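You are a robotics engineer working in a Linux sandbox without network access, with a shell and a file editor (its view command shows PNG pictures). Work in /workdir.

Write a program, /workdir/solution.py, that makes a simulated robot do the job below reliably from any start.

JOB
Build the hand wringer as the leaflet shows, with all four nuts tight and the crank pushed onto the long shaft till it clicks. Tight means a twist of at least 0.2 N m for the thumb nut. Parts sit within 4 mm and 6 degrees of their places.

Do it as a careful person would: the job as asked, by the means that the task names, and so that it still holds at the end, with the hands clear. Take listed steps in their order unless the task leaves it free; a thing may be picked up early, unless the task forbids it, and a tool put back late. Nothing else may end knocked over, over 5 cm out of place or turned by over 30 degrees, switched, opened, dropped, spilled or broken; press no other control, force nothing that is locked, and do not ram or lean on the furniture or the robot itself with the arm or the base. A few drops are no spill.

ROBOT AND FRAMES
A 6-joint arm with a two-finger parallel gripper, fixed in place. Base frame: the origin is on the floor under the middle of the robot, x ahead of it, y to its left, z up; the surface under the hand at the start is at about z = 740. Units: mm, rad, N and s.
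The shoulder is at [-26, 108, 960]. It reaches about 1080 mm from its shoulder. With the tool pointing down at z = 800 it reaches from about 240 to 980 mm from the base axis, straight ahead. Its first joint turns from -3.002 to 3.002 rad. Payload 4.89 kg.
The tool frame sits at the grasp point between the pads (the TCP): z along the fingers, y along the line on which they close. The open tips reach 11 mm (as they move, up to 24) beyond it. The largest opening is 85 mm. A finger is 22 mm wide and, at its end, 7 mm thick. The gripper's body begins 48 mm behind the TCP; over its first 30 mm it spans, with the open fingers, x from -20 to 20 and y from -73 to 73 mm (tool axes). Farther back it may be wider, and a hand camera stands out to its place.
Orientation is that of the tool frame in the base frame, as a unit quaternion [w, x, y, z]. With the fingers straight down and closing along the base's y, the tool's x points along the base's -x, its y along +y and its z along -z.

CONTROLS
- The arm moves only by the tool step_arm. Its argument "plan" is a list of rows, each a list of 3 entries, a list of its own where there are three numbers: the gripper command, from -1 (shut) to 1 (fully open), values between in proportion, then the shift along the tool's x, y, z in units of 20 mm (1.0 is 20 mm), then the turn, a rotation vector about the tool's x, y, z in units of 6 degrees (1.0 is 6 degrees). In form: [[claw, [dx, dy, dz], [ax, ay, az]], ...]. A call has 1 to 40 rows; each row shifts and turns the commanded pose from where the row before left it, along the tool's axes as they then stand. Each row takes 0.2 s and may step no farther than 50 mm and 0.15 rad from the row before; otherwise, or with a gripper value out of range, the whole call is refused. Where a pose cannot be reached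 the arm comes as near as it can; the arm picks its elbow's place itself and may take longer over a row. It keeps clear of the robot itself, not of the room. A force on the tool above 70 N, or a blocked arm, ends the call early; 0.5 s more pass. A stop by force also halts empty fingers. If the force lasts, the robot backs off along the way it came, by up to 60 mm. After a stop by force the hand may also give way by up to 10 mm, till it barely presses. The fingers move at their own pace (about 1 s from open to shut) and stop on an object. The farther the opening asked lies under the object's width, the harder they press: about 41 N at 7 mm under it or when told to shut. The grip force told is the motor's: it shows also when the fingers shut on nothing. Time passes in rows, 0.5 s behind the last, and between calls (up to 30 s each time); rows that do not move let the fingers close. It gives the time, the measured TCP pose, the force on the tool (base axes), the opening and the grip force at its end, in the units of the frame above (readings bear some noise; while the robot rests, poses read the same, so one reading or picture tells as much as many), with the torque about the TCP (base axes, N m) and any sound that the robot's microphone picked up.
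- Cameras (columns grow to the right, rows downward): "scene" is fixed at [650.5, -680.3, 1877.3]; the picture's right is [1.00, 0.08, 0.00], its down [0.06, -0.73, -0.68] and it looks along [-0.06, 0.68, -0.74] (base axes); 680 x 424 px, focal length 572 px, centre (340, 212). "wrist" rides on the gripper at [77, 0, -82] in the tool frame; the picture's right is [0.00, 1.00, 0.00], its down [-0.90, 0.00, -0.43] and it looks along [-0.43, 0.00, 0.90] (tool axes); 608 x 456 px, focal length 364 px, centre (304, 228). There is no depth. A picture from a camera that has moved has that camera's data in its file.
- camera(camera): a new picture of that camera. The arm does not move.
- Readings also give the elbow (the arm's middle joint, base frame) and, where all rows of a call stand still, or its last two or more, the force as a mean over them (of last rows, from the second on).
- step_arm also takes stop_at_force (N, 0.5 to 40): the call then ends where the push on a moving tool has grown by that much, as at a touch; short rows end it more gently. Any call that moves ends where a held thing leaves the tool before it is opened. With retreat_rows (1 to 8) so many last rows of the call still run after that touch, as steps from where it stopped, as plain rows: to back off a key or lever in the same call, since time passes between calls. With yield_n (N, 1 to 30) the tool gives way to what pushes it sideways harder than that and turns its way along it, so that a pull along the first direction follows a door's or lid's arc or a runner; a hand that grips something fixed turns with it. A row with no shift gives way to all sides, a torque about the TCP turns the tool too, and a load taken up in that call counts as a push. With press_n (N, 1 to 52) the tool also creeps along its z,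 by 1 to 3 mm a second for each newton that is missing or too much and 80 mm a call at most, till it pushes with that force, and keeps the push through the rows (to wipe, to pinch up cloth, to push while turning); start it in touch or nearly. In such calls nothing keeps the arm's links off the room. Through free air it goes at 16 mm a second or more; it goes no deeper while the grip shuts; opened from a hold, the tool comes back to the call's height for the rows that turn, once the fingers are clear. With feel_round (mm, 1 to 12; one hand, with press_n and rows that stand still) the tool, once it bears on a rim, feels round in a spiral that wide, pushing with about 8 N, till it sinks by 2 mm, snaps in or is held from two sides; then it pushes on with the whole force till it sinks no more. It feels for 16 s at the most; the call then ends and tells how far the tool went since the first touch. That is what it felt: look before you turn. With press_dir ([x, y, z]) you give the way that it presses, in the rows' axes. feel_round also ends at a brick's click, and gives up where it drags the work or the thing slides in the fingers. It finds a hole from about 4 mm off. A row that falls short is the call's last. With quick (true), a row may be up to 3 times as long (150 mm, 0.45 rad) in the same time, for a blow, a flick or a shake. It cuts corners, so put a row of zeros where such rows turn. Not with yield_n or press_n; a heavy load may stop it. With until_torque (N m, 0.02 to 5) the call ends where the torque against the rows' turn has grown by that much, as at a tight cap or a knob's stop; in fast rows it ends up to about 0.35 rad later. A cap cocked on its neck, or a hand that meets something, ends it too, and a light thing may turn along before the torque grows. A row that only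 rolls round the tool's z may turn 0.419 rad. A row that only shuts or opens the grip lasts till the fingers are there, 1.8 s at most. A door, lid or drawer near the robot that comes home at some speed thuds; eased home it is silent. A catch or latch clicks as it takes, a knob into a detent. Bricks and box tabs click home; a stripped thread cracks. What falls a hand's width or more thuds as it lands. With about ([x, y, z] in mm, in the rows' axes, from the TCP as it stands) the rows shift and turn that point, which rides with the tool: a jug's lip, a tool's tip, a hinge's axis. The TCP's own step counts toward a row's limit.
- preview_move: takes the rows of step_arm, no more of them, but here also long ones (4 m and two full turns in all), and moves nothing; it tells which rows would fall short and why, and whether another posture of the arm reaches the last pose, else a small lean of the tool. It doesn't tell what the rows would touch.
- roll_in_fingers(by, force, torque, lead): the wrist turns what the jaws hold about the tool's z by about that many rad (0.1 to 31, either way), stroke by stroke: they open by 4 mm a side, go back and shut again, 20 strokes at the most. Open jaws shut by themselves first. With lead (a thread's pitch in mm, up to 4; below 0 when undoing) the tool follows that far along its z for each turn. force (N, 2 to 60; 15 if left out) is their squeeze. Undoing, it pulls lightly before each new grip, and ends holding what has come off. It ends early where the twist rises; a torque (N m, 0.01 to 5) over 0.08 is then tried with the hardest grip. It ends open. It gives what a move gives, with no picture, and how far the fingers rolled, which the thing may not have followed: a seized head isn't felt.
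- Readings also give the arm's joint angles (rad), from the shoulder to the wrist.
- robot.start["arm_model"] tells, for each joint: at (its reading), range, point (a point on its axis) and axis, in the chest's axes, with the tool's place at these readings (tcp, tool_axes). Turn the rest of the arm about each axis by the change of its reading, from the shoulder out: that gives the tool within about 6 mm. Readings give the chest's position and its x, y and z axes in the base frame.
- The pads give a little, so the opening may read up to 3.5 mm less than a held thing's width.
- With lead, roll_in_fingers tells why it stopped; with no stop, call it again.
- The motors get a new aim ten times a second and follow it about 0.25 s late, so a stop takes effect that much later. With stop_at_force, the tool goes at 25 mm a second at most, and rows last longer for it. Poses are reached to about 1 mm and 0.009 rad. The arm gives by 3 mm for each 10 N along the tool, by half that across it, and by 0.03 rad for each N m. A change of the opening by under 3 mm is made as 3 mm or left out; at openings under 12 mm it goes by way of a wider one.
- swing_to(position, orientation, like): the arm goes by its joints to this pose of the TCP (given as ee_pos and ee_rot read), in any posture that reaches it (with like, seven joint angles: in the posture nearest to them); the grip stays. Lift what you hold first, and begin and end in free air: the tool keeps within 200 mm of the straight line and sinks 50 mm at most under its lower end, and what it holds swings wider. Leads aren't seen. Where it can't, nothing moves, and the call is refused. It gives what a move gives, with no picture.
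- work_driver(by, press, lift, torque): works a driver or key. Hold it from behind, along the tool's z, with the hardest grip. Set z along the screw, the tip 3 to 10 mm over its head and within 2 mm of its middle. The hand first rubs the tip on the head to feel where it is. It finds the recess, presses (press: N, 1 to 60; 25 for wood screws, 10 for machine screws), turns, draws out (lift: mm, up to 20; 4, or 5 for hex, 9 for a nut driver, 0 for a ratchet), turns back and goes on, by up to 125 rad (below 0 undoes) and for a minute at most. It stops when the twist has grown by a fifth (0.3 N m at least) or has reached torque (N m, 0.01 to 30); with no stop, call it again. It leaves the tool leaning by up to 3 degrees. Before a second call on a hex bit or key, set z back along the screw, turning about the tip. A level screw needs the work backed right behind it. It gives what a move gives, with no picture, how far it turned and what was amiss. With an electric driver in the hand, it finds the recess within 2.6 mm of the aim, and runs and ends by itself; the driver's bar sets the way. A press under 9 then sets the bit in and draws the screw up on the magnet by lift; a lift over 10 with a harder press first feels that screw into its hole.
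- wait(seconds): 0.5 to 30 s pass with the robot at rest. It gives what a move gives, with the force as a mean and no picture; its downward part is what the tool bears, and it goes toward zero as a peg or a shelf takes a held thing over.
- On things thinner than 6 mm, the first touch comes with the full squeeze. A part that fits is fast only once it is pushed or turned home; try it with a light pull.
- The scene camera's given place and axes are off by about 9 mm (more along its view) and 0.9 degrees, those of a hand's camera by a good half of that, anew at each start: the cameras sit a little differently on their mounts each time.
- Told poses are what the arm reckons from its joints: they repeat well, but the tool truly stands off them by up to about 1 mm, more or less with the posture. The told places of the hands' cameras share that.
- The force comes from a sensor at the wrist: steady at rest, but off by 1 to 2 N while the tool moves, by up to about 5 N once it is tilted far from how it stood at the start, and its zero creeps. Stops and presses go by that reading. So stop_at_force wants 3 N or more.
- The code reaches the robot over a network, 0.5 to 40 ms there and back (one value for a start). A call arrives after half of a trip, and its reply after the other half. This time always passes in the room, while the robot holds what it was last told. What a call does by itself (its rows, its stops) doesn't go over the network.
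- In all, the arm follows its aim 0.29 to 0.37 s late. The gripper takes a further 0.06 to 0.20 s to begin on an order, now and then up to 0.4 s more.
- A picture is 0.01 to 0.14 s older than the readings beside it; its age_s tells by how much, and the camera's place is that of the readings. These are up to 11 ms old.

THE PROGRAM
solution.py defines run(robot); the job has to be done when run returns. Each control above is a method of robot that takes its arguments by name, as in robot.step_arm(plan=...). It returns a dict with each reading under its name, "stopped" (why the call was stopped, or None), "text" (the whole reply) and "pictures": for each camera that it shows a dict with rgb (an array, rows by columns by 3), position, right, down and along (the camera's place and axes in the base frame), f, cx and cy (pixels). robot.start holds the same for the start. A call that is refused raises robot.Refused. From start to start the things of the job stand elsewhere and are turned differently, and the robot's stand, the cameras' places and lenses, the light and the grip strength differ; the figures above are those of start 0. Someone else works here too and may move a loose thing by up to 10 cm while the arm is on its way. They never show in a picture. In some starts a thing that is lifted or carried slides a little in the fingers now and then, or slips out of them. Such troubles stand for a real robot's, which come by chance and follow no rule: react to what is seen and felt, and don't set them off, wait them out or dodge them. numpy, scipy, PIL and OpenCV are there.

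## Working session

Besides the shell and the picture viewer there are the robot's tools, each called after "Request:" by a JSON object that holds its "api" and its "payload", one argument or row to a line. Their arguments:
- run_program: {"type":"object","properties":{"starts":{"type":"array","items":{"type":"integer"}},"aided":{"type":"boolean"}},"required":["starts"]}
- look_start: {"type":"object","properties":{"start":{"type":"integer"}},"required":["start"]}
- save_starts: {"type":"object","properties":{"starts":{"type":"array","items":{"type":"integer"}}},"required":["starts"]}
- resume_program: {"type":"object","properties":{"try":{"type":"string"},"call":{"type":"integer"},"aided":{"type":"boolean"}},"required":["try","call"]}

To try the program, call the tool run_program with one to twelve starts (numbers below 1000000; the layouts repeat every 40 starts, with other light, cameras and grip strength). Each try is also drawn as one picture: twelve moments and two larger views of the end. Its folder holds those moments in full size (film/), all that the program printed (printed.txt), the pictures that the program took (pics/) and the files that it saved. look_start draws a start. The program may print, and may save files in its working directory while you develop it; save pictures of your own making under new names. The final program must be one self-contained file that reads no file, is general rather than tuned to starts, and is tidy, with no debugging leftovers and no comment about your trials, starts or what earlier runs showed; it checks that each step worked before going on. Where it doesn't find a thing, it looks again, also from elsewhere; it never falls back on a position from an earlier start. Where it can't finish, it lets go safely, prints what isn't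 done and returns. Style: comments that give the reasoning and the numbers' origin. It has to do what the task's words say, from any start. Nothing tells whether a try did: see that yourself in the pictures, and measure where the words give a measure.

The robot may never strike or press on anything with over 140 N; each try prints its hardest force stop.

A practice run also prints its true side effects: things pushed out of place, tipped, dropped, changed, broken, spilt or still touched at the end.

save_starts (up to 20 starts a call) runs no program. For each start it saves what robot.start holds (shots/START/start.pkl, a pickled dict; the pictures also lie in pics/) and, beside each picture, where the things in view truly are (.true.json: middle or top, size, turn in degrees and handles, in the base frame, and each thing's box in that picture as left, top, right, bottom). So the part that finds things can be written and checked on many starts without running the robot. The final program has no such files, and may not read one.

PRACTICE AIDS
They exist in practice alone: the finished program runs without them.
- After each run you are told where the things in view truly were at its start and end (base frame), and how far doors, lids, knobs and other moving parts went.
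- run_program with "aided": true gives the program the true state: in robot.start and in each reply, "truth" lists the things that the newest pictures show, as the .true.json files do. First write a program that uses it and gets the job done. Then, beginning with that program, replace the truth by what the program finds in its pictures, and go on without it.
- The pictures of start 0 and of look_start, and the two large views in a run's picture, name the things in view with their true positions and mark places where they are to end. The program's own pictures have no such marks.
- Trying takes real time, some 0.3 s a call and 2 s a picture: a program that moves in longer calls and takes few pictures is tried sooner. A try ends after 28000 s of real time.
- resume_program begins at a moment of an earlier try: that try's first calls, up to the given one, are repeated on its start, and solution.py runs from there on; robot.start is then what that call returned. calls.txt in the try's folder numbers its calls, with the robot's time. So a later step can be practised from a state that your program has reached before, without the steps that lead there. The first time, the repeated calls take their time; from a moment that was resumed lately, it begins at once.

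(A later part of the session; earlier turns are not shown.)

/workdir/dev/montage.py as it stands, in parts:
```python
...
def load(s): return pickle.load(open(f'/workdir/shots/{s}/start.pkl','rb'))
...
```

View /workdir/view/a.png

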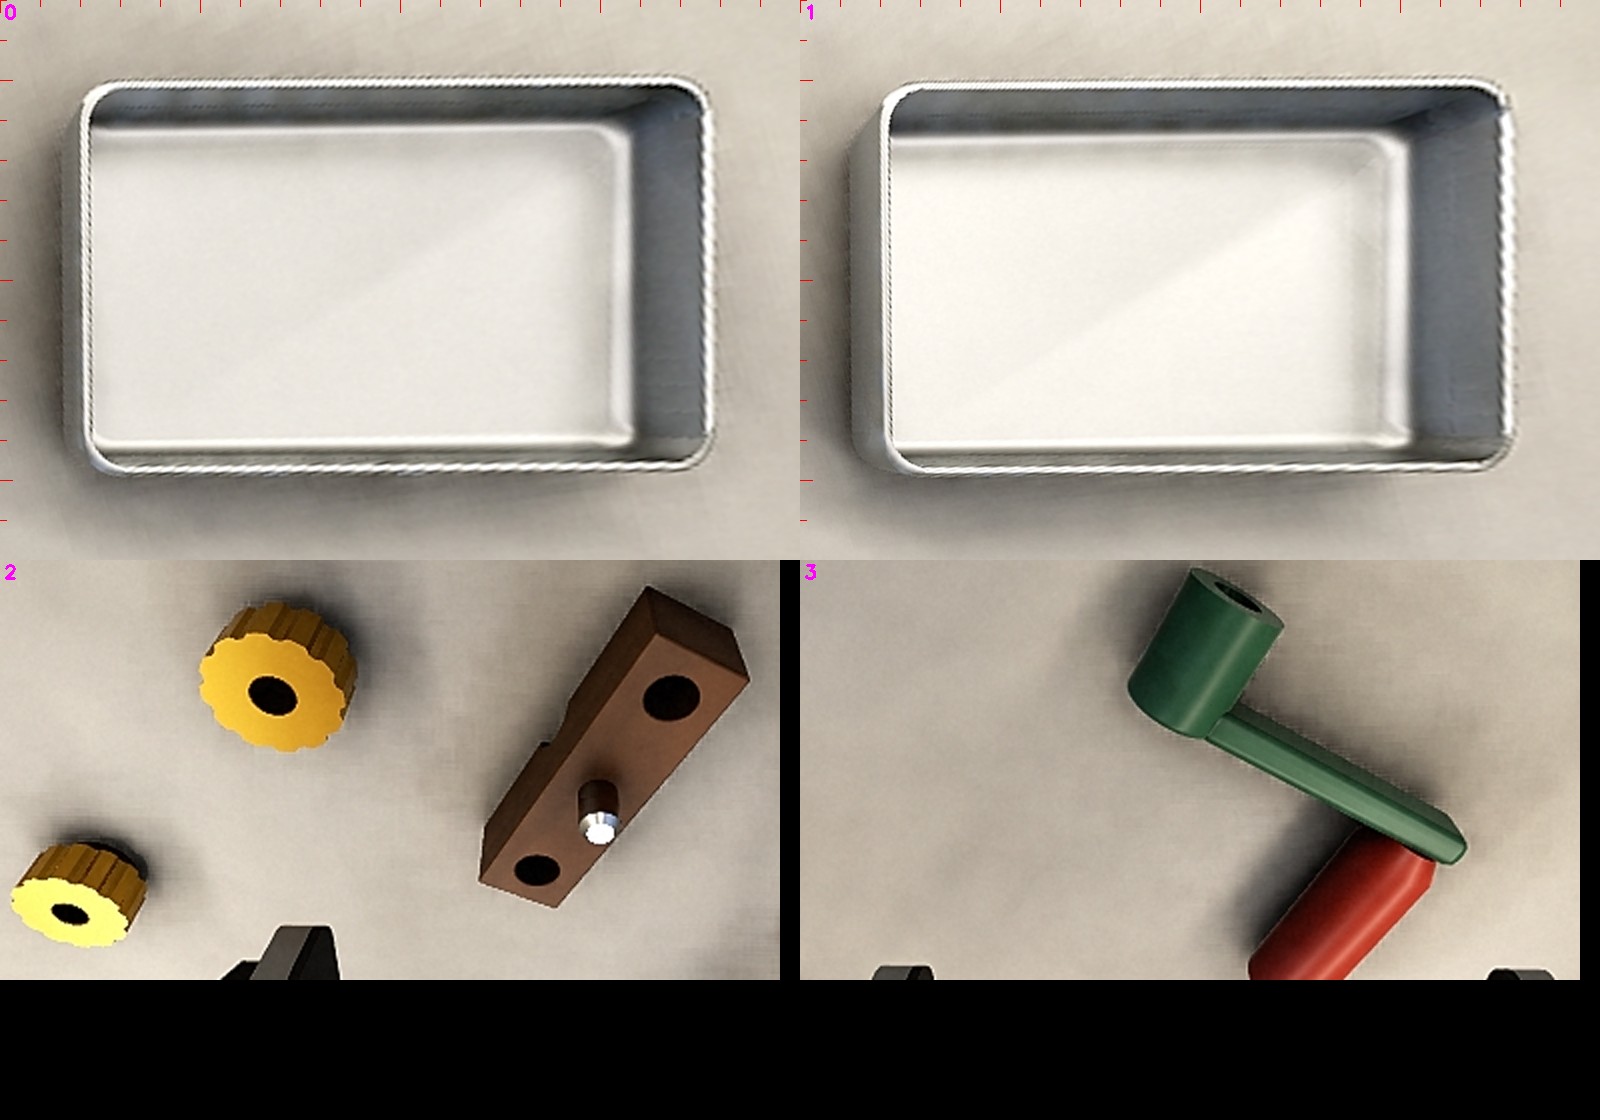

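```bash
cd /workdir; cat > src/00_head.py <<'E'
"""Builds the hand wringer in the order of its leaflet.

The hand camera surveys the table and calibrates its own mount on the holes of the parts. Every
part is found by fitting a model of it to the pictures, looked at again just before it is taken,
measured in the fingers, put in its place with guarded moves and checked there. A model of the
arm and of all things on the table keeps every move clear.

Units are mm, rad and N. A pose is a 4 x 4 matrix, in the base frame unless said otherwise.
"""
import itertools
from functools import cached_property

import cv2
import numpy as np
from scipy.optimize import least_squares
from scipy.spatial import ConvexHull, cKDTree
from scipy.spatial.transform import Rotation

TABLE_Z = 740.0  # as the task gives it; the calibration refines it


class Trouble(Exception):
    """A step did not go as planned. The caller may look again and retry."""
E
cat > src/10_geometry.py <<'E'
# --------------------------------------------------------------------------------------------
# Geometry
# --------------------------------------------------------------------------------------------

X, Y, Z = np.eye(3)
rad = np.radians


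def unit(v):
    return v / np.maximum(np.linalg.norm(v, axis=-1, keepdims=True), 1e-12)


def pose(rotation, position):
    T = np.eye(4)
    T[:3, :3], T[:3, 3] = rotation, position
    return T


def shift(offset):
    return pose(np.eye(3), offset)


def turn(rotation_vector):
    return pose(cv2.Rodrigues(np.array(rotation_vector, float))[0], (0, 0, 0))


def flat(x, y, z, yaw):
    return shift((x, y, z)) @ turn(Z * yaw)


def inv(T):
    return pose(T[:3, :3].T, -T[:3, :3].T @ T[:3, 3])


def carry(T, points):
    return np.asarray(points, float) @ T[:3, :3].T + T[:3, 3]


def rotvec(T):
    return Rotation.from_matrix(T[:3, :3]).as_rotvec()


def yaw_of(T):
    return np.arctan2(T[1, 0], T[0, 0])


def gap(A, B):
    """Distance and angle between two poses."""
    return np.linalg.norm(A[:3, 3] - B[:3, 3]), np.linalg.norm(rotvec(inv(A) @ B))


def blend(A, B, t):
    rotation = A @ turn(rotvec(inv(A) @ B) * t)
    return pose(rotation[:3, :3], A[:3, 3] + t * (B[:3, 3] - A[:3, 3]))


def grid(*axes):
    """All combinations of the values, one to a row."""
    return np.stack(np.meshgrid(*axes, indexing="ij"), -1).reshape(-1, len(axes)).astype(float)


def spaced(a, b, spacing):
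    """Points from a to b, both included, no farther apart than spacing."""
    a, b = np.asarray(a, float), np.asarray(b, float)
    return np.linspace(a, b, max(2, int(np.ceil(np.linalg.norm(b - a) / spacing)) + 1))


def ring(centre, axis, radius, count=24):
    u = unit(np.cross(axis, X if abs(axis[0]) < 0.9 else Y))
    angles = np.linspace(0, 2 * np.pi, count, endpoint=False)[:, None]
    return np.asarray(centre) + radius * (np.cos(angles) * u + np.sin(angles) * np.cross(axis, u))


class Solid:
    """The convex hull of some points, in one paint."""

    def __init__(self, points, paint):
        self.points, self.paint = np.asarray(points, float), paint
        self.hull = ConvexHull(self.points)
        _, first, self.face_of = np.unique(np.round(self.hull.equations, 4) + 0.0, axis=0,
                                           return_index=True, return_inverse=True)
        self.planes = self.hull.equations[first]
        self.centre = self.points.mean(0)
        self.radius = np.linalg.norm(self.points - self.centre, axis=1).max()

    def edges(self):
        """Yields both ends of each edge and the normals of the two faces that meet in it."""
        faces = self.face_of.ravel()
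        for i, (corners, neighbours) in enumerate(zip(self.hull.simplices, self.hull.neighbors)):
            for k, j in enumerate(neighbours):
                if j > i and faces[i] != faces[j]:
                    a, b = self.points[np.delete(corners, k)]
                    yield a, b, self.planes[faces[i], :3], self.planes[faces[j], :3]

    def skin(self, spacing):
        """Points that cover the surface, with their normals."""
        found = []
        for corners, plane in zip(self.points[self.hull.simplices], self.hull.equations):
            opposite = np.linalg.norm(np.roll(corners, 1, 0) - np.roll(corners, 2, 0), axis=1)
            apex, b, c = np.roll(corners, -opposite.argmin(), 0)
            rows = int(opposite.max() / (0.7 * spacing)) + 2
            for t in np.linspace(0, 1, rows):
                row = spaced(apex + t * (b - apex), apex + t * (c - apex), 0.7 * spacing)
                found.append(np.c_[row, np.tile(plane[:3], (len(row), 1))])
        found = np.vstack(found)
        cells = np.c_[np.floor(found[:, :3] / spacing + 0.37), np.round(found[:, 3:])]
        found = found[np.unique(cells, axis=0, return_index=True)[1]]
        return found[:, :3], found[:, 3:]

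    def depth(self, points):
        """How far inside the points lie (below 0: outside)."""
        return -(points @ self.planes[:, :3].T + self.planes[:, 3]).max(1)

    def hides(self, points, eye):
        """Which of the points the solid hides from the eye. Its own skin (0.3 mm) does not."""
        hidden = np.zeros(len(points), bool)
        sight = eye - points
        aside = np.linalg.norm(np.cross(self.centre - points, unit(sight)), axis=1)
        near = aside < self.radius
        outside = points[near] @ self.planes[:, :3].T + self.planes[:, 3] + 0.3
        rate = sight[near] @ self.planes[:, :3].T + 1e-9
        crossing = -outside / rate
        enter = np.where(rate < 0, crossing, 0).max(1, initial=0)
        hidden[near] = enter < np.where(rate > 0, crossing, 1).min(1, initial=1)
        return hidden


def box(xs, ys, zs, paint):
    return Solid(grid(xs, ys, zs), paint)


def lathe(origin, axis, profile, paint):
    """A turned solid; the profile lists (distance along the axis, radius)."""
    return Solid(np.vstack([ring(np.add(origin, axis * t), axis, r) for t, r in profile]), paint)


class Model:
    """A thing's shape: convex solids and the mouths of its holes (centre, axis, radius)."""

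    def __init__(self, solids, holes=()):
        self.solids = solids
        self.holes = [(np.array(centre, float), axis, radius) for centre, axis, radius in holes]
        self.corners = np.vstack([solid.points for solid in solids])
        self.middle = (self.corners.min(0) + self.corners.max(0)) / 2
        self.size = np.linalg.norm(self.corners - self.middle, axis=1).max()

    def outermost(self, points):
        return ~np.any([solid.depth(points) > 0.2 for solid in self.solids], axis=0)

    @cached_property
    def skin(self):
        """Surface points about 3 mm apart, their normals and their paints."""
        skins = [solid.skin(3.0) for solid in self.solids]
        points, normals = (np.vstack(column) for column in zip(*skins))
        paints = np.concatenate([[s.paint] * len(p) for s, (p, _) in zip(self.solids, skins)])
        keep = self.outermost(points + 0.5 * normals)
        return points[keep], normals[keep], paints[keep]

    @cached_property
    def edges(self):
        """Samples along all edges: place, direction, both face normals, weight, paint."""
        spacing = np.clip(self.size / 25, 1.5, 4.0)
        rows, paints = [], []

        def add(a, b, first, second, weight, paint):
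            length = np.linalg.norm(b - a)
            count = max(1, round(length / spacing))
            for t in (np.arange(count) + 0.5) / count:
                rows.append(np.r_[a + t * (b - a), (b - a) / length, first, second,
                                  weight * length / count / spacing])
                paints.append(paint)

        for solid in self.solids:
            for edge in solid.edges():
                add(*edge, 1.0, solid.paint)
        for centre, axis, radius in self.holes:  # the clearest edges there are, so they count more
            mouth = ring(centre, axis, radius)
            for a, b in zip(mouth, np.roll(mouth, 1, 0)):
                add(a, b, axis, unit(centre - (a + b) / 2), 2.0, "hole")
        rows = np.array(rows)
        keep = self.outermost(rows[:, :3] + 0.4 * unit(rows[:, 6:9] + rows[:, 9:12]))
        return (*np.hsplit(rows[keep, :12], 4), rows[keep, 12], np.array(paints)[keep])

    def hides(self, points, eye):
        return np.any([solid.hides(points, eye) for solid in self.solids], axis=0)
E
cat > src/20_parts.py <<'E'
# --------------------------------------------------------------------------------------------
# The kit. All sizes are measured on the parts, by triangulation with the hand camera.
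# The frame's own axes: x along it to the right (the crank's side in the leaflet), y to the back,
# z up from the table. Parts have their origin under their middle; rollers and crank on their axis.
# --------------------------------------------------------------------------------------------

STUD_X, STUD_Y, STUD_TOP = 120.0, 26.0, 207.0
PLATE_TOP, PEDESTAL_TOP = 8.0, 73.0
HEIGHT = {"lower block": 18.0, "middle block": 44.0, "upper block": 18.0, "buffer": 20.0,
          "top bar": 12.0, "nut": 16.0, "pan": 26.0}
BLOCKS = ("lower block", "middle block", "upper block")
ROLLERS = ("drive roller", "pressure roller")
PIN_HEIGHT = 11.0  # the upper block's pin, which takes the buffer
SHAFT_END = 162.0  # the long shaft's end, from the middle of the drive roller
CRANK_THROW, HUB_LENGTH = 70.0, 26.0

# The stack on each pedestal. A roller's axis lies in the joint between two blocks.
LEVEL = {"pan": PLATE_TOP, "lower block": PEDESTAL_TOP}
LEVEL["drive roller"] = LEVEL["middle block"] = PEDESTAL_TOP + HEIGHT["lower block"]
LEVEL["pressure roller"] = LEVEL["upper block"] = LEVEL["middle block"] + HEIGHT["middle block"]
LEVEL["buffer"] = LEVEL["upper block"] + HEIGHT["upper block"]
LEVEL["top bar"] = LEVEL["buffer"] + HEIGHT["buffer"]
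LEVEL["nut"] = LEVEL["top bar"] + HEIGHT["top bar"]

# The leaflet is a 420 x 305 mm card that leans back; its 4 x 3 panels are framed in black.
LEAFLET_UP = np.array([0, np.sin(rad(29.5)), np.cos(rad(29.5))])
PANEL_COLUMNS, PANEL_ROWS = np.linspace(-201, 201, 5), np.linspace(8, 272, 4)


def frame_model():
    solids = [box((-148, 148), (-68.5, 68.5), (0, PLATE_TOP), "green")]
    for side in (-1, 1):
        xs = (side * 109, side * 131)
        solids.append(Solid(np.vstack([grid(xs, (-60, 60), [PLATE_TOP]),
                                       grid(xs, (-40, 40), [PEDESTAL_TOP])]), "green"))
        solids += [lathe((side * STUD_X, y, 0), Z, [(PEDESTAL_TOP, 4), (STUD_TOP - 1.5, 4),
                                                    (STUD_TOP, 2.6)], "steel")
                   for y in (-STUD_Y, STUD_Y)]
    return Model(solids)


def block_model(kind, paint):
    top = HEIGHT[kind]
    solids = [box((-36, 36), (-10, 10), (0, top), paint)]
    if kind == "upper block":
        solids.append(lathe((0, 0, top), Z, [(0, 3.5), (PIN_HEIGHT - 1.5, 3.5), (PIN_HEIGHT, 2.2)],
                            "steel"))
    return Model(solids, [((x, 0, z), axis, 4.75) for x in (-STUD_Y, STUD_Y)
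                          for z, axis in ((top, Z), (0, -Z))])


def roller_model(paint, right_end):
    origin = (0, 0, 0)
    return Model([lathe(origin, X, [(-90, 20), (-88, 22), (88, 22), (90, 20)], paint),
                  lathe(origin, X, [(-109.5, 5), (-106, 8), (106, 8), (109.5, 5)], "steel"),
                  lathe(origin, X, [(-135, 4.5), (right_end, 4.5)], "steel")])


def bar_model():
    zs = (0, HEIGHT["top bar"])
    return Model([box((-109, 109), (-15, 15), zs, "green")]
                 + [box((s * 108, s * 132), (-36, 36), zs, "green") for s in (-1, 1)],
                 [((x, y, zs[1]), Z, 4.75) for x in (-STUD_X, STUD_X) for y in (-STUD_Y, STUD_Y)])


def pan_model():
    zs = (0, HEIGHT["pan"])
    return Model([box((-77, 77), (-47, 47), (0, 2), "steel")]
                 + [box((-76, 76), (s * 47.5, s * 50), zs, "steel") for s in (-1, 1)]
                 + [box((s * 77.5, s * 80), (-46, 46), zs, "steel") for s in (-1, 1)])


def crank_model():
    """As it hangs on the shaft: the bore's mouth at the origin, the hub along x, the arm down."""
    back, handle = HUB_LENGTH, (HUB_LENGTH, 0, -CRANK_THROW)
    plate = [ring((x, 0, z), X, 8) for x in (back - 6, back) for z in (0, -CRANK_THROW)]
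    return Model([lathe((0, 0, 0), X, [(0, 10.5), (back, 10.5)], "green"),
                  Solid(np.vstack(plate), "green"),
                  lathe(handle, X, [(0, 7.5), (4, 11), (53, 11), (57, 7.5)], "red")],
                 [((0, 0, 0), -X, 4.7)])


def leaflet_model():
    """The card and the fold behind it; the origin is the middle of its lower edge."""
    top = 305 * LEAFLET_UP
    return Model([Solid([(x, y, z) for x in (-210, 210)
                         for y, z in ((0, 0), (top[1], top[2]), (top[1] + 20, 0))], "card")])


MODELS = {
    "frame": frame_model(),
    "leaflet": leaflet_model(),
    "cradle": Model([box((-56, 56), (-66, 66), (0, 6), "wood")]
                    + [box((s * 38, s * 54), (-64, 64), (6, 16), "wood") for s in (-1, 1)]),
    "pan": pan_model(),
    "lower block": block_model("lower block", "tan"),
    "middle block": block_model("middle block", "white"),
    "upper block": block_model("upper block", "brown"),
    "drive roller": roller_model("cream", SHAFT_END),
    "pressure roller": roller_model("grey", 135),
    "buffer": Model([lathe((0, 0, 0), Z, [(0, 11), (20, 11)], "red")],
                    [((0, 0, 20), Z, 4.3), ((0, 0, 0), -Z, 4.3)]),
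    "top bar": bar_model(),
    "nut": Model([lathe((0, 0, 0), Z, [(6, 12.7), (16, 12.7)], "brass"),
                  lathe((0, 0, 0), Z, [(0, 8.5), (6, 8.5)], "brass")],
                 [((0, 0, 16), Z, 3.9), ((0, 0, 0), -Z, 3.9)]),
    "crank": crank_model(),
}
KIT = {"pan": 1, "lower block": 2, "drive roller": 1, "middle block": 2, "pressure roller": 1,
       "upper block": 2, "buffer": 2, "top bar": 1, "nut": 4, "crank": 1}


class Thing:
    """One thing on the table, in the fingers or in the wringer."""

    def __init__(self, kind, T, score=1.0):
        self.kind, self.model, self.T, self.score = kind, MODELS[kind], T, score
        self.loose = kind in KIT

    @property
    def middle(self):
        return carry(self.T, self.model.middle)
E
cat > src/30_arm.py <<'E'
# --------------------------------------------------------------------------------------------
# The arm: kinematics, the shape of the hand, and moves
# --------------------------------------------------------------------------------------------

DOWN = turn(Y * np.pi)  # fingers down, closing along y, the camera on the -x side
FULL_OPENING = 85.0


def tip_reach(opening):
    """How far the finger tips reach beyond the TCP: they swing on 57 mm links (11 to 24 mm)."""
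    return np.sqrt(57.15 ** 2 - (opening / 2 - 4.9) ** 2) - 32.6


def hand_spheres(opening):
    """Spheres (x, y, z, radius) in the tool frame that fill the hand, measured in pictures."""
    half, tip = opening / 2, tip_reach(opening)
    elbow = (half + 25.5, tip - 50)  # where the outer link meets the finger
    crank = (61 + 0.04 * opening, -69 - 0.2 * opening)  # its upper end
    rows = []

    def bar(a, b, half_width, radius):
        """A link from a to b (y, z) on either side."""
        across = max(half_width - radius, 0)
        for y, z in spaced(a, b, 1.2 * radius):
            for x in spaced([-across], [across], 1.3 * radius)[:, 0]:
                rows.extend([(x, y, z, radius), (x, -y, z, radius)])

    bar((half + 3.6, tip - 3.3), (half + 3.6, tip - 35), 11.3, 3.6)  # pad
    bar((half + 7, tip - 10), (half + 7, tip - 40), 8, 4.5)  # its backing
    bar((half + 8, tip - 45), elbow, 15, 7)
    bar(elbow, crank, 14, 7)
    bar((half + 8, tip - 45), (13, -77), 19.5, 7)  # inner link
    bar((6, -58), (55, -80), 15, 10)  # palm
    bar((6, -76), (50, -92), 16, 13)
    rows += [(x, y, -116, 14) for x, y, _ in ring((0, 0, 0), Z, 25, 12)]  # body, 75 mm across
    rows += [(0, 0, z, 41) for z in range(-140, -250, -18)]
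    rows += [(*c, 10) for c in grid((-47, -39), (-8, 8), (-93, -104, -115))]  # box opposite camera
    rows += [(*c, 13) for c in grid((76, 87), (-5, 5), (-95, -107))]  # camera housing
    rows += [(x, 0, z, 9) for x, z in spaced((40, -122), (68, -110), 10)]
    return np.array(rows)


def finger_model(opening):
    """What the fingers hide from the hand camera, 1.5 mm oversize, in the tool frame."""
    half, tip = opening / 2, tip_reach(opening)
    solids = []
    for s in (-1, 1):
        solids.append(box((-12.5, 12.5), (s * (half - 0.8), s * (half + 12)),
                          (tip + 1.5, tip - 40), "black"))
        solids.append(Solid(np.vstack([
            grid((-16, 16), (s * half, s * (half + 33)), (tip - 38, tip - 55)),
            grid((-21, 21), (s * 5, s * 72), [-75])]), "black"))
    return Model(solids)


class Kinematics:
    """Closed-form kinematics, elbow up, with the link lengths that the robot reports."""

    def __init__(self, start):
        model = start["arm_model"]
        points = np.array(model["point"]) + start["chest position"]
        self.base = points[0]
        sideways = np.array(model["axis"][1])
        self.upper = np.linalg.norm(np.cross(points[3] - points[1], sideways))
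        self.fore = np.linalg.norm(points[4] - points[3])
        self.side_near = (points[4] - self.base) @ sideways
        self.side = (points[5] - self.base) @ sideways
        wrist_axis, tool_axis = np.array(model["axis"][5]), np.array(model["axis"][6])
        self.wrist = abs((points[6] - points[5]) @ wrist_axis)
        self.tool = (np.add(model["tcp"], start["chest position"]) - points[5]) @ tool_axis
        # Keep off the joint ends, the stretched elbow and the folded wrist.
        self.limits = np.array(model["range"])[[0, 1, 3, 4, 5, 6]] + (0.1, -0.1)
        self.limits[2], self.limits[4] = (0.16, 2.6), (0.4, 2.74)

    def joints(self, T, slack=0.0):
        """Joint angles for a tool pose, or None where it is out of reach."""
        z = T[:3, 2]
        wrist = T[:3, 3] - self.tool * z - self.base
        distance = np.hypot(wrist[0], wrist[1])
        if distance < 270 - 400 * slack:  # nearer, the hand meets the robot's own stand
            return None
        pan = np.arctan2(wrist[1], wrist[0]) - np.arcsin(self.side / distance)
        out = np.array([np.cos(pan), np.sin(pan), 0])
        # The second wrist joint's axis is square to the tool's and lies in the arm's plane.
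        lean = np.arctan2(z @ out, -z[2])
        link = np.cos(lean) * out + np.sin(lean) * Z
        r, h = wrist @ out - self.wrist * np.cos(lean), wrist[2] - self.wrist * np.sin(lean)
        bend = (r * r + h * h - self.upper ** 2 - self.fore ** 2) / (2 * self.upper * self.fore)
        if abs(bend) > 1 + slack:
            return None
        elbow = np.arccos(min(bend, 1))
        lift = np.arctan2(r, h) - np.arctan2(self.fore * np.sin(elbow),
                                             self.upper + self.fore * np.cos(elbow))
        q = np.array([pan, lift, elbow, lift + elbow + lean,
                      np.arccos(np.clip(z[1] * out[0] - z[0] * out[1], -1, 1)),
                      np.arctan2(-T[:3, 1] @ -link, T[:3, 0] @ -link)])
        inside = np.all(q > self.limits[:, 0] - slack) and np.all(q < self.limits[:, 1] + slack)
        return q if inside else None

    def links(self, q):
        """The elbow, the first wrist joint, and the directions across the arm and along its end."""
        out = np.array([np.cos(q[0]), np.sin(q[0]), 0])
        across = np.array([-out[1], out[0], 0])
        upper, fore, link = (np.sin(a) * out + np.cos(a) * Z
                             for a in (q[1], q[1] + q[2], q[1] + q[2] - q[3] + np.pi / 2))
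        elbow = self.base + self.upper * upper + self.side_near * across
        return elbow, elbow + self.fore * fore, across, link

    def tool_pose(self, q):
        _, wrist, across, link = self.links(q)
        z = np.cos(q[4]) * across + np.sin(q[4]) * np.cross(across, link)
        x = np.sin(q[5]) * np.cross(link, z) - np.cos(q[5]) * link
        at = wrist + (self.side - self.side_near) * across + self.wrist * link + self.tool * z
        return pose(np.c_[x, np.cross(z, x), z], at)

    def spheres(self, q):
        """Spheres that fill the forearm and the wrist, whose housings are 80 to 90 mm across."""
        elbow, wrist, across, link = self.links(q)
        second = wrist + (self.side - self.side_near) * across
        centres = np.vstack([np.linspace(elbow, wrist, 14), np.linspace(wrist - 25 * across, second, 6),
                             np.linspace(second - 15 * link, second + (self.wrist + 12) * link, 5)])
        return np.c_[centres, np.full(len(centres), 47.0)]


class Arm:
    """Moves the tool along given poses and keeps the newest readings."""

    MAX_ROWS = 40

    def __init__(self, robot):
        self.robot = robot
        self.kinematics = Kinematics(robot.start)
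        self.read(robot.start)
        self.aim = self.T  # rows count from the commanded pose, not from the measured one
        self.opening = self.width  # the opening that is asked for

    def read(self, reply):
        w, x, y, z = reply["ee_rot"]
        self.T = pose(Rotation.from_quat([x, y, z, w]).as_matrix(), reply["ee_pos"])
        self.force = np.array(reply.get("mean force") or reply["contact_force"], float)
        self.torque = np.array(reply["torque"], float)
        self.width, self.stopped, self.text = reply["grip_width"], reply["stopped"], reply["text"]

    def follow(self, poses, **options):
        """One row to each pose. Returns False if a stop ended the move early."""
        for first in range(0, len(poses), self.MAX_ROWS):
            plan = []
            for T in poses[first:first + self.MAX_ROWS]:
                step = inv(self.aim) @ T
                plan.append([float(np.clip(2 * self.opening / FULL_OPENING - 1, -1, 1)),
                             (step[:3, 3] / 20).tolist(), (rotvec(step) / rad(6)).tolist()])
                self.aim = T
            self.read(self.robot.step_arm(plan=plan, **options))
            distance, angle = gap(self.T, self.aim)
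            yielded = 2.5 + 0.35 * np.linalg.norm(self.force)  # it gives 3 mm for each 10 N
            if self.stopped or distance > yielded + 2 or angle > 0.12:
                self.aim = self.T
                return False
        return True

    def towards(self, T, step):
        """Poses on the straight way to T, at most step apart."""
        distance, angle = gap(self.aim, T)
        count = max(1, int(np.ceil(max(distance / step, angle / 0.1))))
        return [blend(self.aim, T, (i + 1) / count) for i in range(count)]

    def line(self, T, step=15.0, **options):
        return self.follow(self.towards(T, step) + [T, T], **options)

    def settle(self, T, within=0.35, within_angle=0.004):
        """Works off what stiction and load leave between the tool and T."""
        for _ in range(4):
            distance, angle = gap(self.T, T)
            if distance < within and angle < within_angle:
                break
            self.aim = self.T
            self.line(T)
        self.aim = T

    def set_opening(self, opening):
        self.opening = opening
        self.follow([self.aim])

    def rest(self, rows=3):
        """Stands still, which gives the force as a mean."""
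        self.follow([self.aim] * rows)
E
python3 - <<'E'
import sys,pickle,time
src=''.join(open(f'/workdir/src/{n}.py').read() for n in ['00_head','10_geometry','20_parts','30_arm'])
t=time.time(); exec(src); print(time.time()-t)
for s in range(3):
    d=pickle.load(open(f'/workdir/shots/{s}/start.pkl','rb'))
    k=Kinematics(d); w,x,y,z=d['ee_rot']; T=pose(Rotation.from_quat([x,y,z,w]).as_matrix(),d['ee_pos'])
    q=k.joints(T); print(np.round(q,3),d['joint angles'],gap(k.tool_pose(q),T),k.upper,k.fore,k.side_near,k.side,k.wrist,k.tool)
T=T@turn([.3,.4,.5]); print(gap(k.tool_pose(k.joints(T)),T))
for n,m in MODELS.items():
    t=time.time(); print(n,len(m.skin[0]),len(m.edges[0]),round(time.time()-t,2))
print(len(hand_spheres(30)),[round(tip_reach(w),1) for w in (85,72,44,36,26,20,0)])
E
```

```text
0.5983803272247314
[0.671 0.033 1.461 1.495 1.569 0.671] [0.672, 0.033, 0.0, 1.461, 1.494, 1.569, 0.67] (np.float64(1.2710574864626038e-13), np.float64(1.5192100508932058e-16)) 425.02304186653214 392.04697422630363 6.966500000000036 133.93470000000002 100.00340000000001 242.04215
[-1.17   0.027  1.559  1.589  1.57  -1.17 ] [-1.169, 0.028, 0.0, 1.559, 1.588, 1.571, -1.168] (np.float64(4.582862941503293e-13), np.float64(1.8963580602454686e-16)) 424.9844742260988 391.9711468973195 6.999650000000014 134.03033 100.04077000000001 242.05027999999987
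[ 0.464 -0.159  1.743  1.584  1.571  0.464] [0.464, -0.159, 0.0, 1.742, 1.585, 1.571, 0.464] (np.float64(1.2710574864626038e-13), np.float64(8.659560562354934e-17)) 425.0044351581911 391.97399148412893 6.969849999999994 134.02514 100.01847999999998 241.98213
(np.float64(2.604892696897332e-13), np.float64(2.389917908360022e-16))
frame 17571 4136 0.51
leaflet 42911 687 0.14
cradle 4914 480 0.06
pan 7938 924 0.09
lower block 798 384 0.02
middle block 1374 412 0.02
upper block 886 584 0.04
drive roller 4784 2040 0.47
pressure roller 4623 1872 0.47
buffer 381 456 0.03
top bar 3882 560 0.05
nut 395 432 0.05
crank 1747 1140 0.14
356 [np.float64(10.4), np.float64(15.3), np.float64(21.9), np.float64(23.0), np.float64(24.0), np.float64(24.3), np.float64(24.3)]
```

```bash
cd /workdir; cat > src/40_vision.py <<'E'
# --------------------------------------------------------------------------------------------
# Pictures
# --------------------------------------------------------------------------------------------

def sample(image, pixels, outside=0.0):
    """Bilinear values of an image at pixels given as (..., column and row)."""
    pixels = np.asarray(pixels, np.float32)
    count = pixels[..., 0].size
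    width = 1024  # cv2.remap wants a map of moderate sides
    padded = np.zeros(((count // width + 1) * width, 2), np.float32)
    padded[:count] = pixels.reshape(-1, 2)
    values = cv2.remap(image, padded.reshape(-1, width, 2), None, cv2.INTER_LINEAR,
                       borderValue=(outside,) * 3)
    return values.reshape(-1, *image.shape[2:])[:count].reshape(pixels.shape[:-1] + image.shape[2:])


def blur(image, sigma):
    return cv2.GaussianBlur(np.asarray(image, np.float32), (0, 0), sigma)


class Mount:
    """How the hand camera truly sits, relative to its told pose."""

    def __init__(self):
        self.error = np.eye(4)


class View:
    """A picture with its camera; for the hand camera also the tool's pose and opening."""

    def __init__(self, picture, mount=None, tool=None, opening=None):
        self.rgb = np.asarray(picture["rgb"], np.uint8)
        self.size = self.rgb.shape[1::-1]
        self.focal = picture["f"]
        self.centre = np.array([picture["cx"], picture["cy"]]) - 0.5  # counted in pixel centres
        u, _, vt = np.linalg.svd(np.c_[picture["right"], picture["down"], picture["along"]])
        self.told = pose(u @ vt, picture["position"])
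        self.mount, self.tool, self.opening = mount or Mount(), tool, opening
        self.masks = {}

    @property
    def camera(self):
        return self.told @ self.mount.error

    @property
    def eye(self):
        return self.camera[:3, 3]

    def project(self, points):
        """Pixels and depths of points."""
        local = carry(inv(self.camera), points)
        depth = np.maximum(local[..., 2], 1.0)
        return local[..., :2] / depth[..., None] * self.focal + self.centre, depth

    def on_level(self, pixels, z):
        """Where the rays through these pixels meet the height z."""
        offsets = (np.asarray(pixels, float) - self.centre) / self.focal
        rays = np.concatenate([offsets, np.ones_like(offsets[..., :1])], -1) @ self.camera[:3, :3].T
        return self.eye + rays * ((z - self.eye[2]) / np.minimum(rays[..., 2], -1e-3))[..., None]

    def outline(self, model, T):
        """The pixels that a model at T covers."""
        covered = np.zeros(self.size[::-1], np.uint8)
        for solid in model.solids:
            pixels, depth = self.project(carry(T, solid.points))
            if np.sum(depth > 8) >= 3:
                corners = np.clip(pixels[depth > 8], -2e4, 2e4) * 16
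                cv2.fillConvexPoly(covered, cv2.convexHull(corners.astype(np.int32)), 1, shift=4)
        return covered > 0

    @cached_property
    def free(self):
        """1 where the picture shows something other than the fingers."""
        free = np.ones(self.size[::-1], np.float32)
        if self.tool is not None:
            free[self.outline(finger_model(self.opening), self.tool)] = 0
        free[:2], free[-2:], free[:, :2], free[:, -2:] = 0, 0, 0, 0
        return free

    def sees(self, points, others=()):
        """Which points are in the picture and not behind the fingers or one of the other things."""
        pixels, depth = self.project(points)
        seen = (sample(self.free, pixels) > 0.99) & (depth > 20)
        for thing in others:
            back = inv(thing.T)
            seen[seen] = ~thing.model.hides(carry(back, points[seen]), carry(back, self.eye))
        return seen

    @cached_property
    def tones(self):
        """The picture on a scale where edges in dark and in bright parts count about alike."""
        return np.log(blur(self.rgb, 0.7) + 40)

    @cached_property
    def colours(self):
        """Redness, yellowness and lightness as log ratios, each counted from the grey table's."""
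        r, g, b = np.moveaxis(np.log(blur(self.rgb, 0.8) + 8), -1, 0)
        colours = np.dstack([r - g, g - b, np.maximum(r, g)])
        some = colours[::4, ::4].reshape(-1, 3)
        pale = some[(abs(some[:, 0] - 0.04) < 0.13) & (abs(some[:, 1] - 0.07) < 0.2)]
        if len(pale) < 200:
            pale = some
        return colours - np.median(pale[pale[:, 2] >= np.percentile(pale[:, 2], 50)], axis=0)

    def mask(self, paint):
        """1 where the picture has this paint's colour."""
        if paint not in self.masks:
            self.masks[paint] = PAINTS[paint](*np.moveaxis(self.colours, -1, 0)).astype(np.float32)
        return self.masks[paint]

    @cached_property
    def holes(self):
        """Dark ellipses: rows of column, row, long radius and short radius."""
        value = blur(self.rgb.max(2), 0.7)
        found = []
        for level in (16, 22, 30, 40, 55, 75, 100, 130):
            count, labels, stats, centres = cv2.connectedComponentsWithStats(np.uint8(value < level))
            for i in range(1, count):
                x, y, w, h, area = stats[i]
                if not 10 <= area <= 2000 or min(x, y, self.size[0] - x - w, self.size[1] - y - h) < 3:
                    continue
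                if any(np.hypot(*(centres[i] - hole[:2])) < hole[2] for hole in found):
                    continue
                spread = np.cov(np.nonzero(labels[y:y + h, x:x + w] == i)[::-1]) + np.eye(2) / 12
                squares, axes = np.linalg.eigh(spread)
                filled = area / (4 * np.pi * np.sqrt(squares.prod()))
                if squares[0] > 0.2 * squares[1] and filled > 0.93:
                    hole = trace_ellipse(value, centres[i], 2 * axes * np.sqrt(squares))
                    found += [] if hole is None else [hole]
        return np.array(found).reshape(-1, 4)


def trace_ellipse(value, centre, axes):
    """Follows the rim of a dark spot to a fraction of a pixel; None if it is no clean ellipse."""
    spokes = ring((0, 0, 0), Z, 1, 32)[:, :2] @ axes.T
    radii = np.linalg.norm(spokes, axis=1)[:, None]
    steps = np.arange(-2, 0.8 * radii.max() + 3, 0.25)
    profiles = sample(value, centre + unit(spokes)[:, None] * (radii + steps)[..., None])
    steps = steps[2:-2]
    rise = (profiles[:, 4:] - profiles[:, :-4]) * (steps < 0.6 * radii + 2)
    if np.percentile(rise.max(1), 15) < 4:
        return None
    near_peak = abs(steps - steps[rise.argmax(1)][:, None]) <= 1.5
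    weights = np.clip(rise - 0.6 * rise.max(1, keepdims=True), 0, None) * near_peak + 1e-9
    rim = centre + unit(spokes) * (radii + (weights @ steps / weights.sum(1))[:, None])
    middle, sides, angle = cv2.fitEllipse(rim.astype(np.float32))
    radii = np.maximum(np.array(sides) / 2, 0.1)
    local = (rim - middle) @ turn(Z * rad(angle))[:2, :2]
    misfit = (np.linalg.norm(local / radii, axis=1) - 1) * np.sqrt(radii.prod())
    if not np.sqrt(np.mean(misfit ** 2)) < 0.25 + 0.02 * radii.max():
        return None
    return np.r_[middle, radii.max(), radii.min()]


PAINTS = {
    "green": lambda red, yellow, light: (red < -0.22) & (yellow > -0.1),
}
E
cat > src/50_plan.py <<'E'
# --------------------------------------------------------------------------------------------
# Keeping clear
# --------------------------------------------------------------------------------------------

class Room:
    """The things that a move has to keep clear of, and the part that the fingers hold."""

    FAR = 30.0  # clearances beyond this are not told apart

    def __init__(self, kinematics, things, table, opening, held=None, floor=None):
        """held: (model, its pose in the tool frame). floor: a height to keep the hand above."""
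        self.kinematics, self.table, self.floor = kinematics, table, floor
        skins = [carry(thing.T, thing.model.skin[0]) for thing in things]
        self.tree = cKDTree(np.vstack(skins + [np.zeros((1, 3))]), balanced_tree=False)
        self.hand = hand_spheres(opening)
        self.load = np.zeros((0, 4))
        if held:
            points = carry(held[1], held[0].skin[0])
            points = points[np.unique(np.round(points / 6), axis=0, return_index=True)[1]]
            self.load = np.c_[points, np.full(len(points), 1.0)]

    def distance(self, spheres):
        """The least gap between the spheres and the things."""
        gaps = [self.FAR]
        for group in (spheres[spheres[:, 3] < 16], spheres[spheres[:, 3] >= 16]):
            if len(group):
                reach = self.FAR + group[:, 3].max()
                gaps.append((self.tree.query(group[:, :3], distance_upper_bound=reach)[0]
                             - group[:, 3]).min())
        return min(gaps)

    def clearance(self, T, with_load=True, slack=0.0):
        """The least gap at this tool pose; far below zero where it is out of reach."""
        q = self.kinematics.joints(T, slack)
        if q is None:
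            return -1000.0
        own = np.vstack([self.hand, self.load]) if with_load else self.hand
        spheres = np.vstack([np.c_[carry(T, own[:, :3]), own[:, 3]], self.kinematics.spheres(q)])
        above = spheres[:, 2] - spheres[:, 3] - (self.floor or self.table)
        # Pads and load work right at the table, whose height is known far better than a thing's place.
        above[spheres[:, 3] < 5] += 10
        return min(above.min(), self.distance(spheres))

    def raised(self, T, height):
        """The pose lifted to a height, and drawn towards the base as far as the reach demands."""
        lifted = shift(Z * max(height - T[2, 3], 0)) @ T
        inwards = unit((self.kinematics.base - T[:3, 3]) * (1, 1, 0))
        for drawn in range(0, 300, 15):
            if self.kinematics.joints(shift(inwards * drawn) @ lifted) is not None:
                return shift(inwards * drawn) @ lifted
        return lifted

    def leg(self, A, B, step):
        """Poses from A to B, slow at both ends so that the lagging arm cuts no corner."""
        distance, angle = gap(A, B)
        if distance < 0.5 and angle < 0.005:
            return []
        qa, qb = (self.kinematics.joints(T, slack=0.09) for T in (A, B))
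        if qa is None or qb is None:
            return None
        for bowed in (False, True):  # straight if the reach allows, else as the joints go
            count = int(max(distance / step, abs(qb - qa).max() / 0.12)) + 1
            while True:
                speeds = np.r_[0.35, 0.7, np.ones(count - 1), 0.7, 0.35]
                poses = [A]
                for t in np.cumsum(speeds) / speeds.sum():
                    T = self.kinematics.tool_pose(qa + t * (qb - qa))
                    poses.append(T if bowed else pose(T[:3, :3], blend(A, B, t)[:3, 3]))
                steps = np.array([gap(a, b) for a, b in zip(poses, poses[1:])])
                if steps[:, 0].max() < step + 1 and steps[:, 1].max() < 0.14:
                    break
                count += 1 + count // 5
            if all(self.kinematics.joints(T, slack=0.05) is not None for T in poses[1:]):
                return poses[1:-1] + [B]
        return None

    def route(self, A, B, step=45.0):
        """Poses of a clear way from A to B, or None."""
        ends = [self.clearance(T, slack=0.09) for T in (A, B)]

        def clear(poses, margin):
            for before, T in zip([A] + poses, poses):
                distance, angle = gap(before, T)
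                count = int((distance + 150 * angle) / 22) + 1
                for between in (blend(before, T, (i + 1) / count) for i in range(count)):
                    # Near its ends the way cannot be clearer than they are.
                    need = min([margin] + [end - 1 + 0.1 * gap(between, E)[0]
                                           for end, E in zip(ends, (A, B))])
                    if self.clearance(between, slack=0.09) < need:
                        return False
            return True

        def ways():
            yield []
            top = max(A[2, 3], B[2, 3])
            for height in [top] + [h for h in self.table + np.arange(130, 460, 40) if h > top]:
                yield [self.raised(A, height), self.raised(B, height)]
            generator = np.random.default_rng(0)
            for _ in range(40):  # detours at random
                yield [self.raised(shift(generator.normal(0, 40, 3) * (1, 1, 0)) @ T,
                                   self.table + generator.uniform(200, 450)) for T in (A, B)]

        for margin in (18.0, 8.0):
            for vias in ways():
                legs = [self.leg(a, b, step) for a, b in zip([A] + vias, vias + [B])]
                if all(leg is not None for leg in legs) and clear(sum(legs, []), margin):
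                    return sum(legs, [])
        return None
E
cat > dev/survey_run.py <<'E'
import pickle
def run(robot):
    arm=Arm(robot); K=arm.kinematics; mount=Mount()
    v0=View(robot.start['pictures']['wrist']); nominal=inv(arm.T)@v0.told
    def shot():
        return View(robot.camera(camera='wrist')['pictures']['wrist'],mount,arm.T,arm.width)
    def coarse(v):
        xs,ys=np.arange(0,1300,5.),np.arange(-1200,1200,5.)
        P=grid(ys,xs)[:,::-1]; G=sample(v.mask('green'),v.project(np.c_[P,np.full(len(P),765)])[0]).reshape(len(ys),len(xs))
        best=(-9,)
        for a in range(0,180,3):
            k=np.arange(-40,41)*5.; Xk,Yk=np.meshgrid(k,k); c,sn=np.cos(rad(a)),np.sin(rad(a))
            u,w=abs(Xk*c+Yk*sn),abs(-Xk*sn+Yk*c); ins=(u<148)&(w<69); out=(u<183)&(w<104)&~ins
            r=cv2.filter2D(G,-1,(ins/ins.sum()-out/out.sum()).astype(np.float32),borderType=0); i=np.unravel_index(r.argmax(),r.shape)
            if r[i]>best[0]: best=(r[i],xs[i[1]],ys[i[0]],a)
        return best
    sv=View(robot.start['pictures']['scene'])
    b=coarse(sv); print(b)
    F=flat(b[1],b[2],740,rad(b[3]))
    if F[:2,1]@(F[:2,3]-K.base[:2])<0: F=F@turn(Z*np.pi)
    room=Room(K,[],740,85,floor=1030)
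    views=[View(robot.start['pictures']['wrist'],mount,arm.T,arm.width)]
    for x,y,az in [(0,-60,0),(-330,-60,0),(-180,-120,-75),(40,60,-130),(330,-120,0),(330,130,0),(250,-40,80)]:
        t=carry(F,(x,y,0)); best=None
        for daz,el,d in sorted(itertools.product((0,20,-20,40,-40,70,-70,100,-100),(75,65,55,45),(430,470,520)),key=lambda c:abs(c[0])/20+(75-c[1])/10+(c[2]-430)/50):
            a=yaw_of(F)+rad(90+az+daz); e=rad(el)
            al=np.array([np.cos(a)*np.cos(e),np.sin(a)*np.cos(e),-np.sin(e)]); r=np.array([-np.sin(a),np.cos(a),0])
            T=pose(np.c_[r,np.cross(al,r),al],t-al*d)@inv(nominal)
            if room.clearance(T)>0: best=T; break
        if best is None: print('no view',x,y); continue
        path=room.route(arm.aim,best)
        if path is None: print('no route',x,y); continue
        ok=arm.follow(path+[best]*2); print(x,y,daz,el,d,ok,len(path),np.round(gap(arm.T,best),3))
        views.append(shot())
    pickle.dump(dict(F=F,views=[dict(rgb=v.rgb,told=v.told,tool=v.tool,opening=v.opening) for v in views]),open('survey.pkl','wb'))
E
cat src/00_head.py src/10_geometry.py src/20_parts.py src/30_arm.py src/40_vision.py src/50_plan.py dev/survey_run.py > solution.py
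```

```text
(no output)
```

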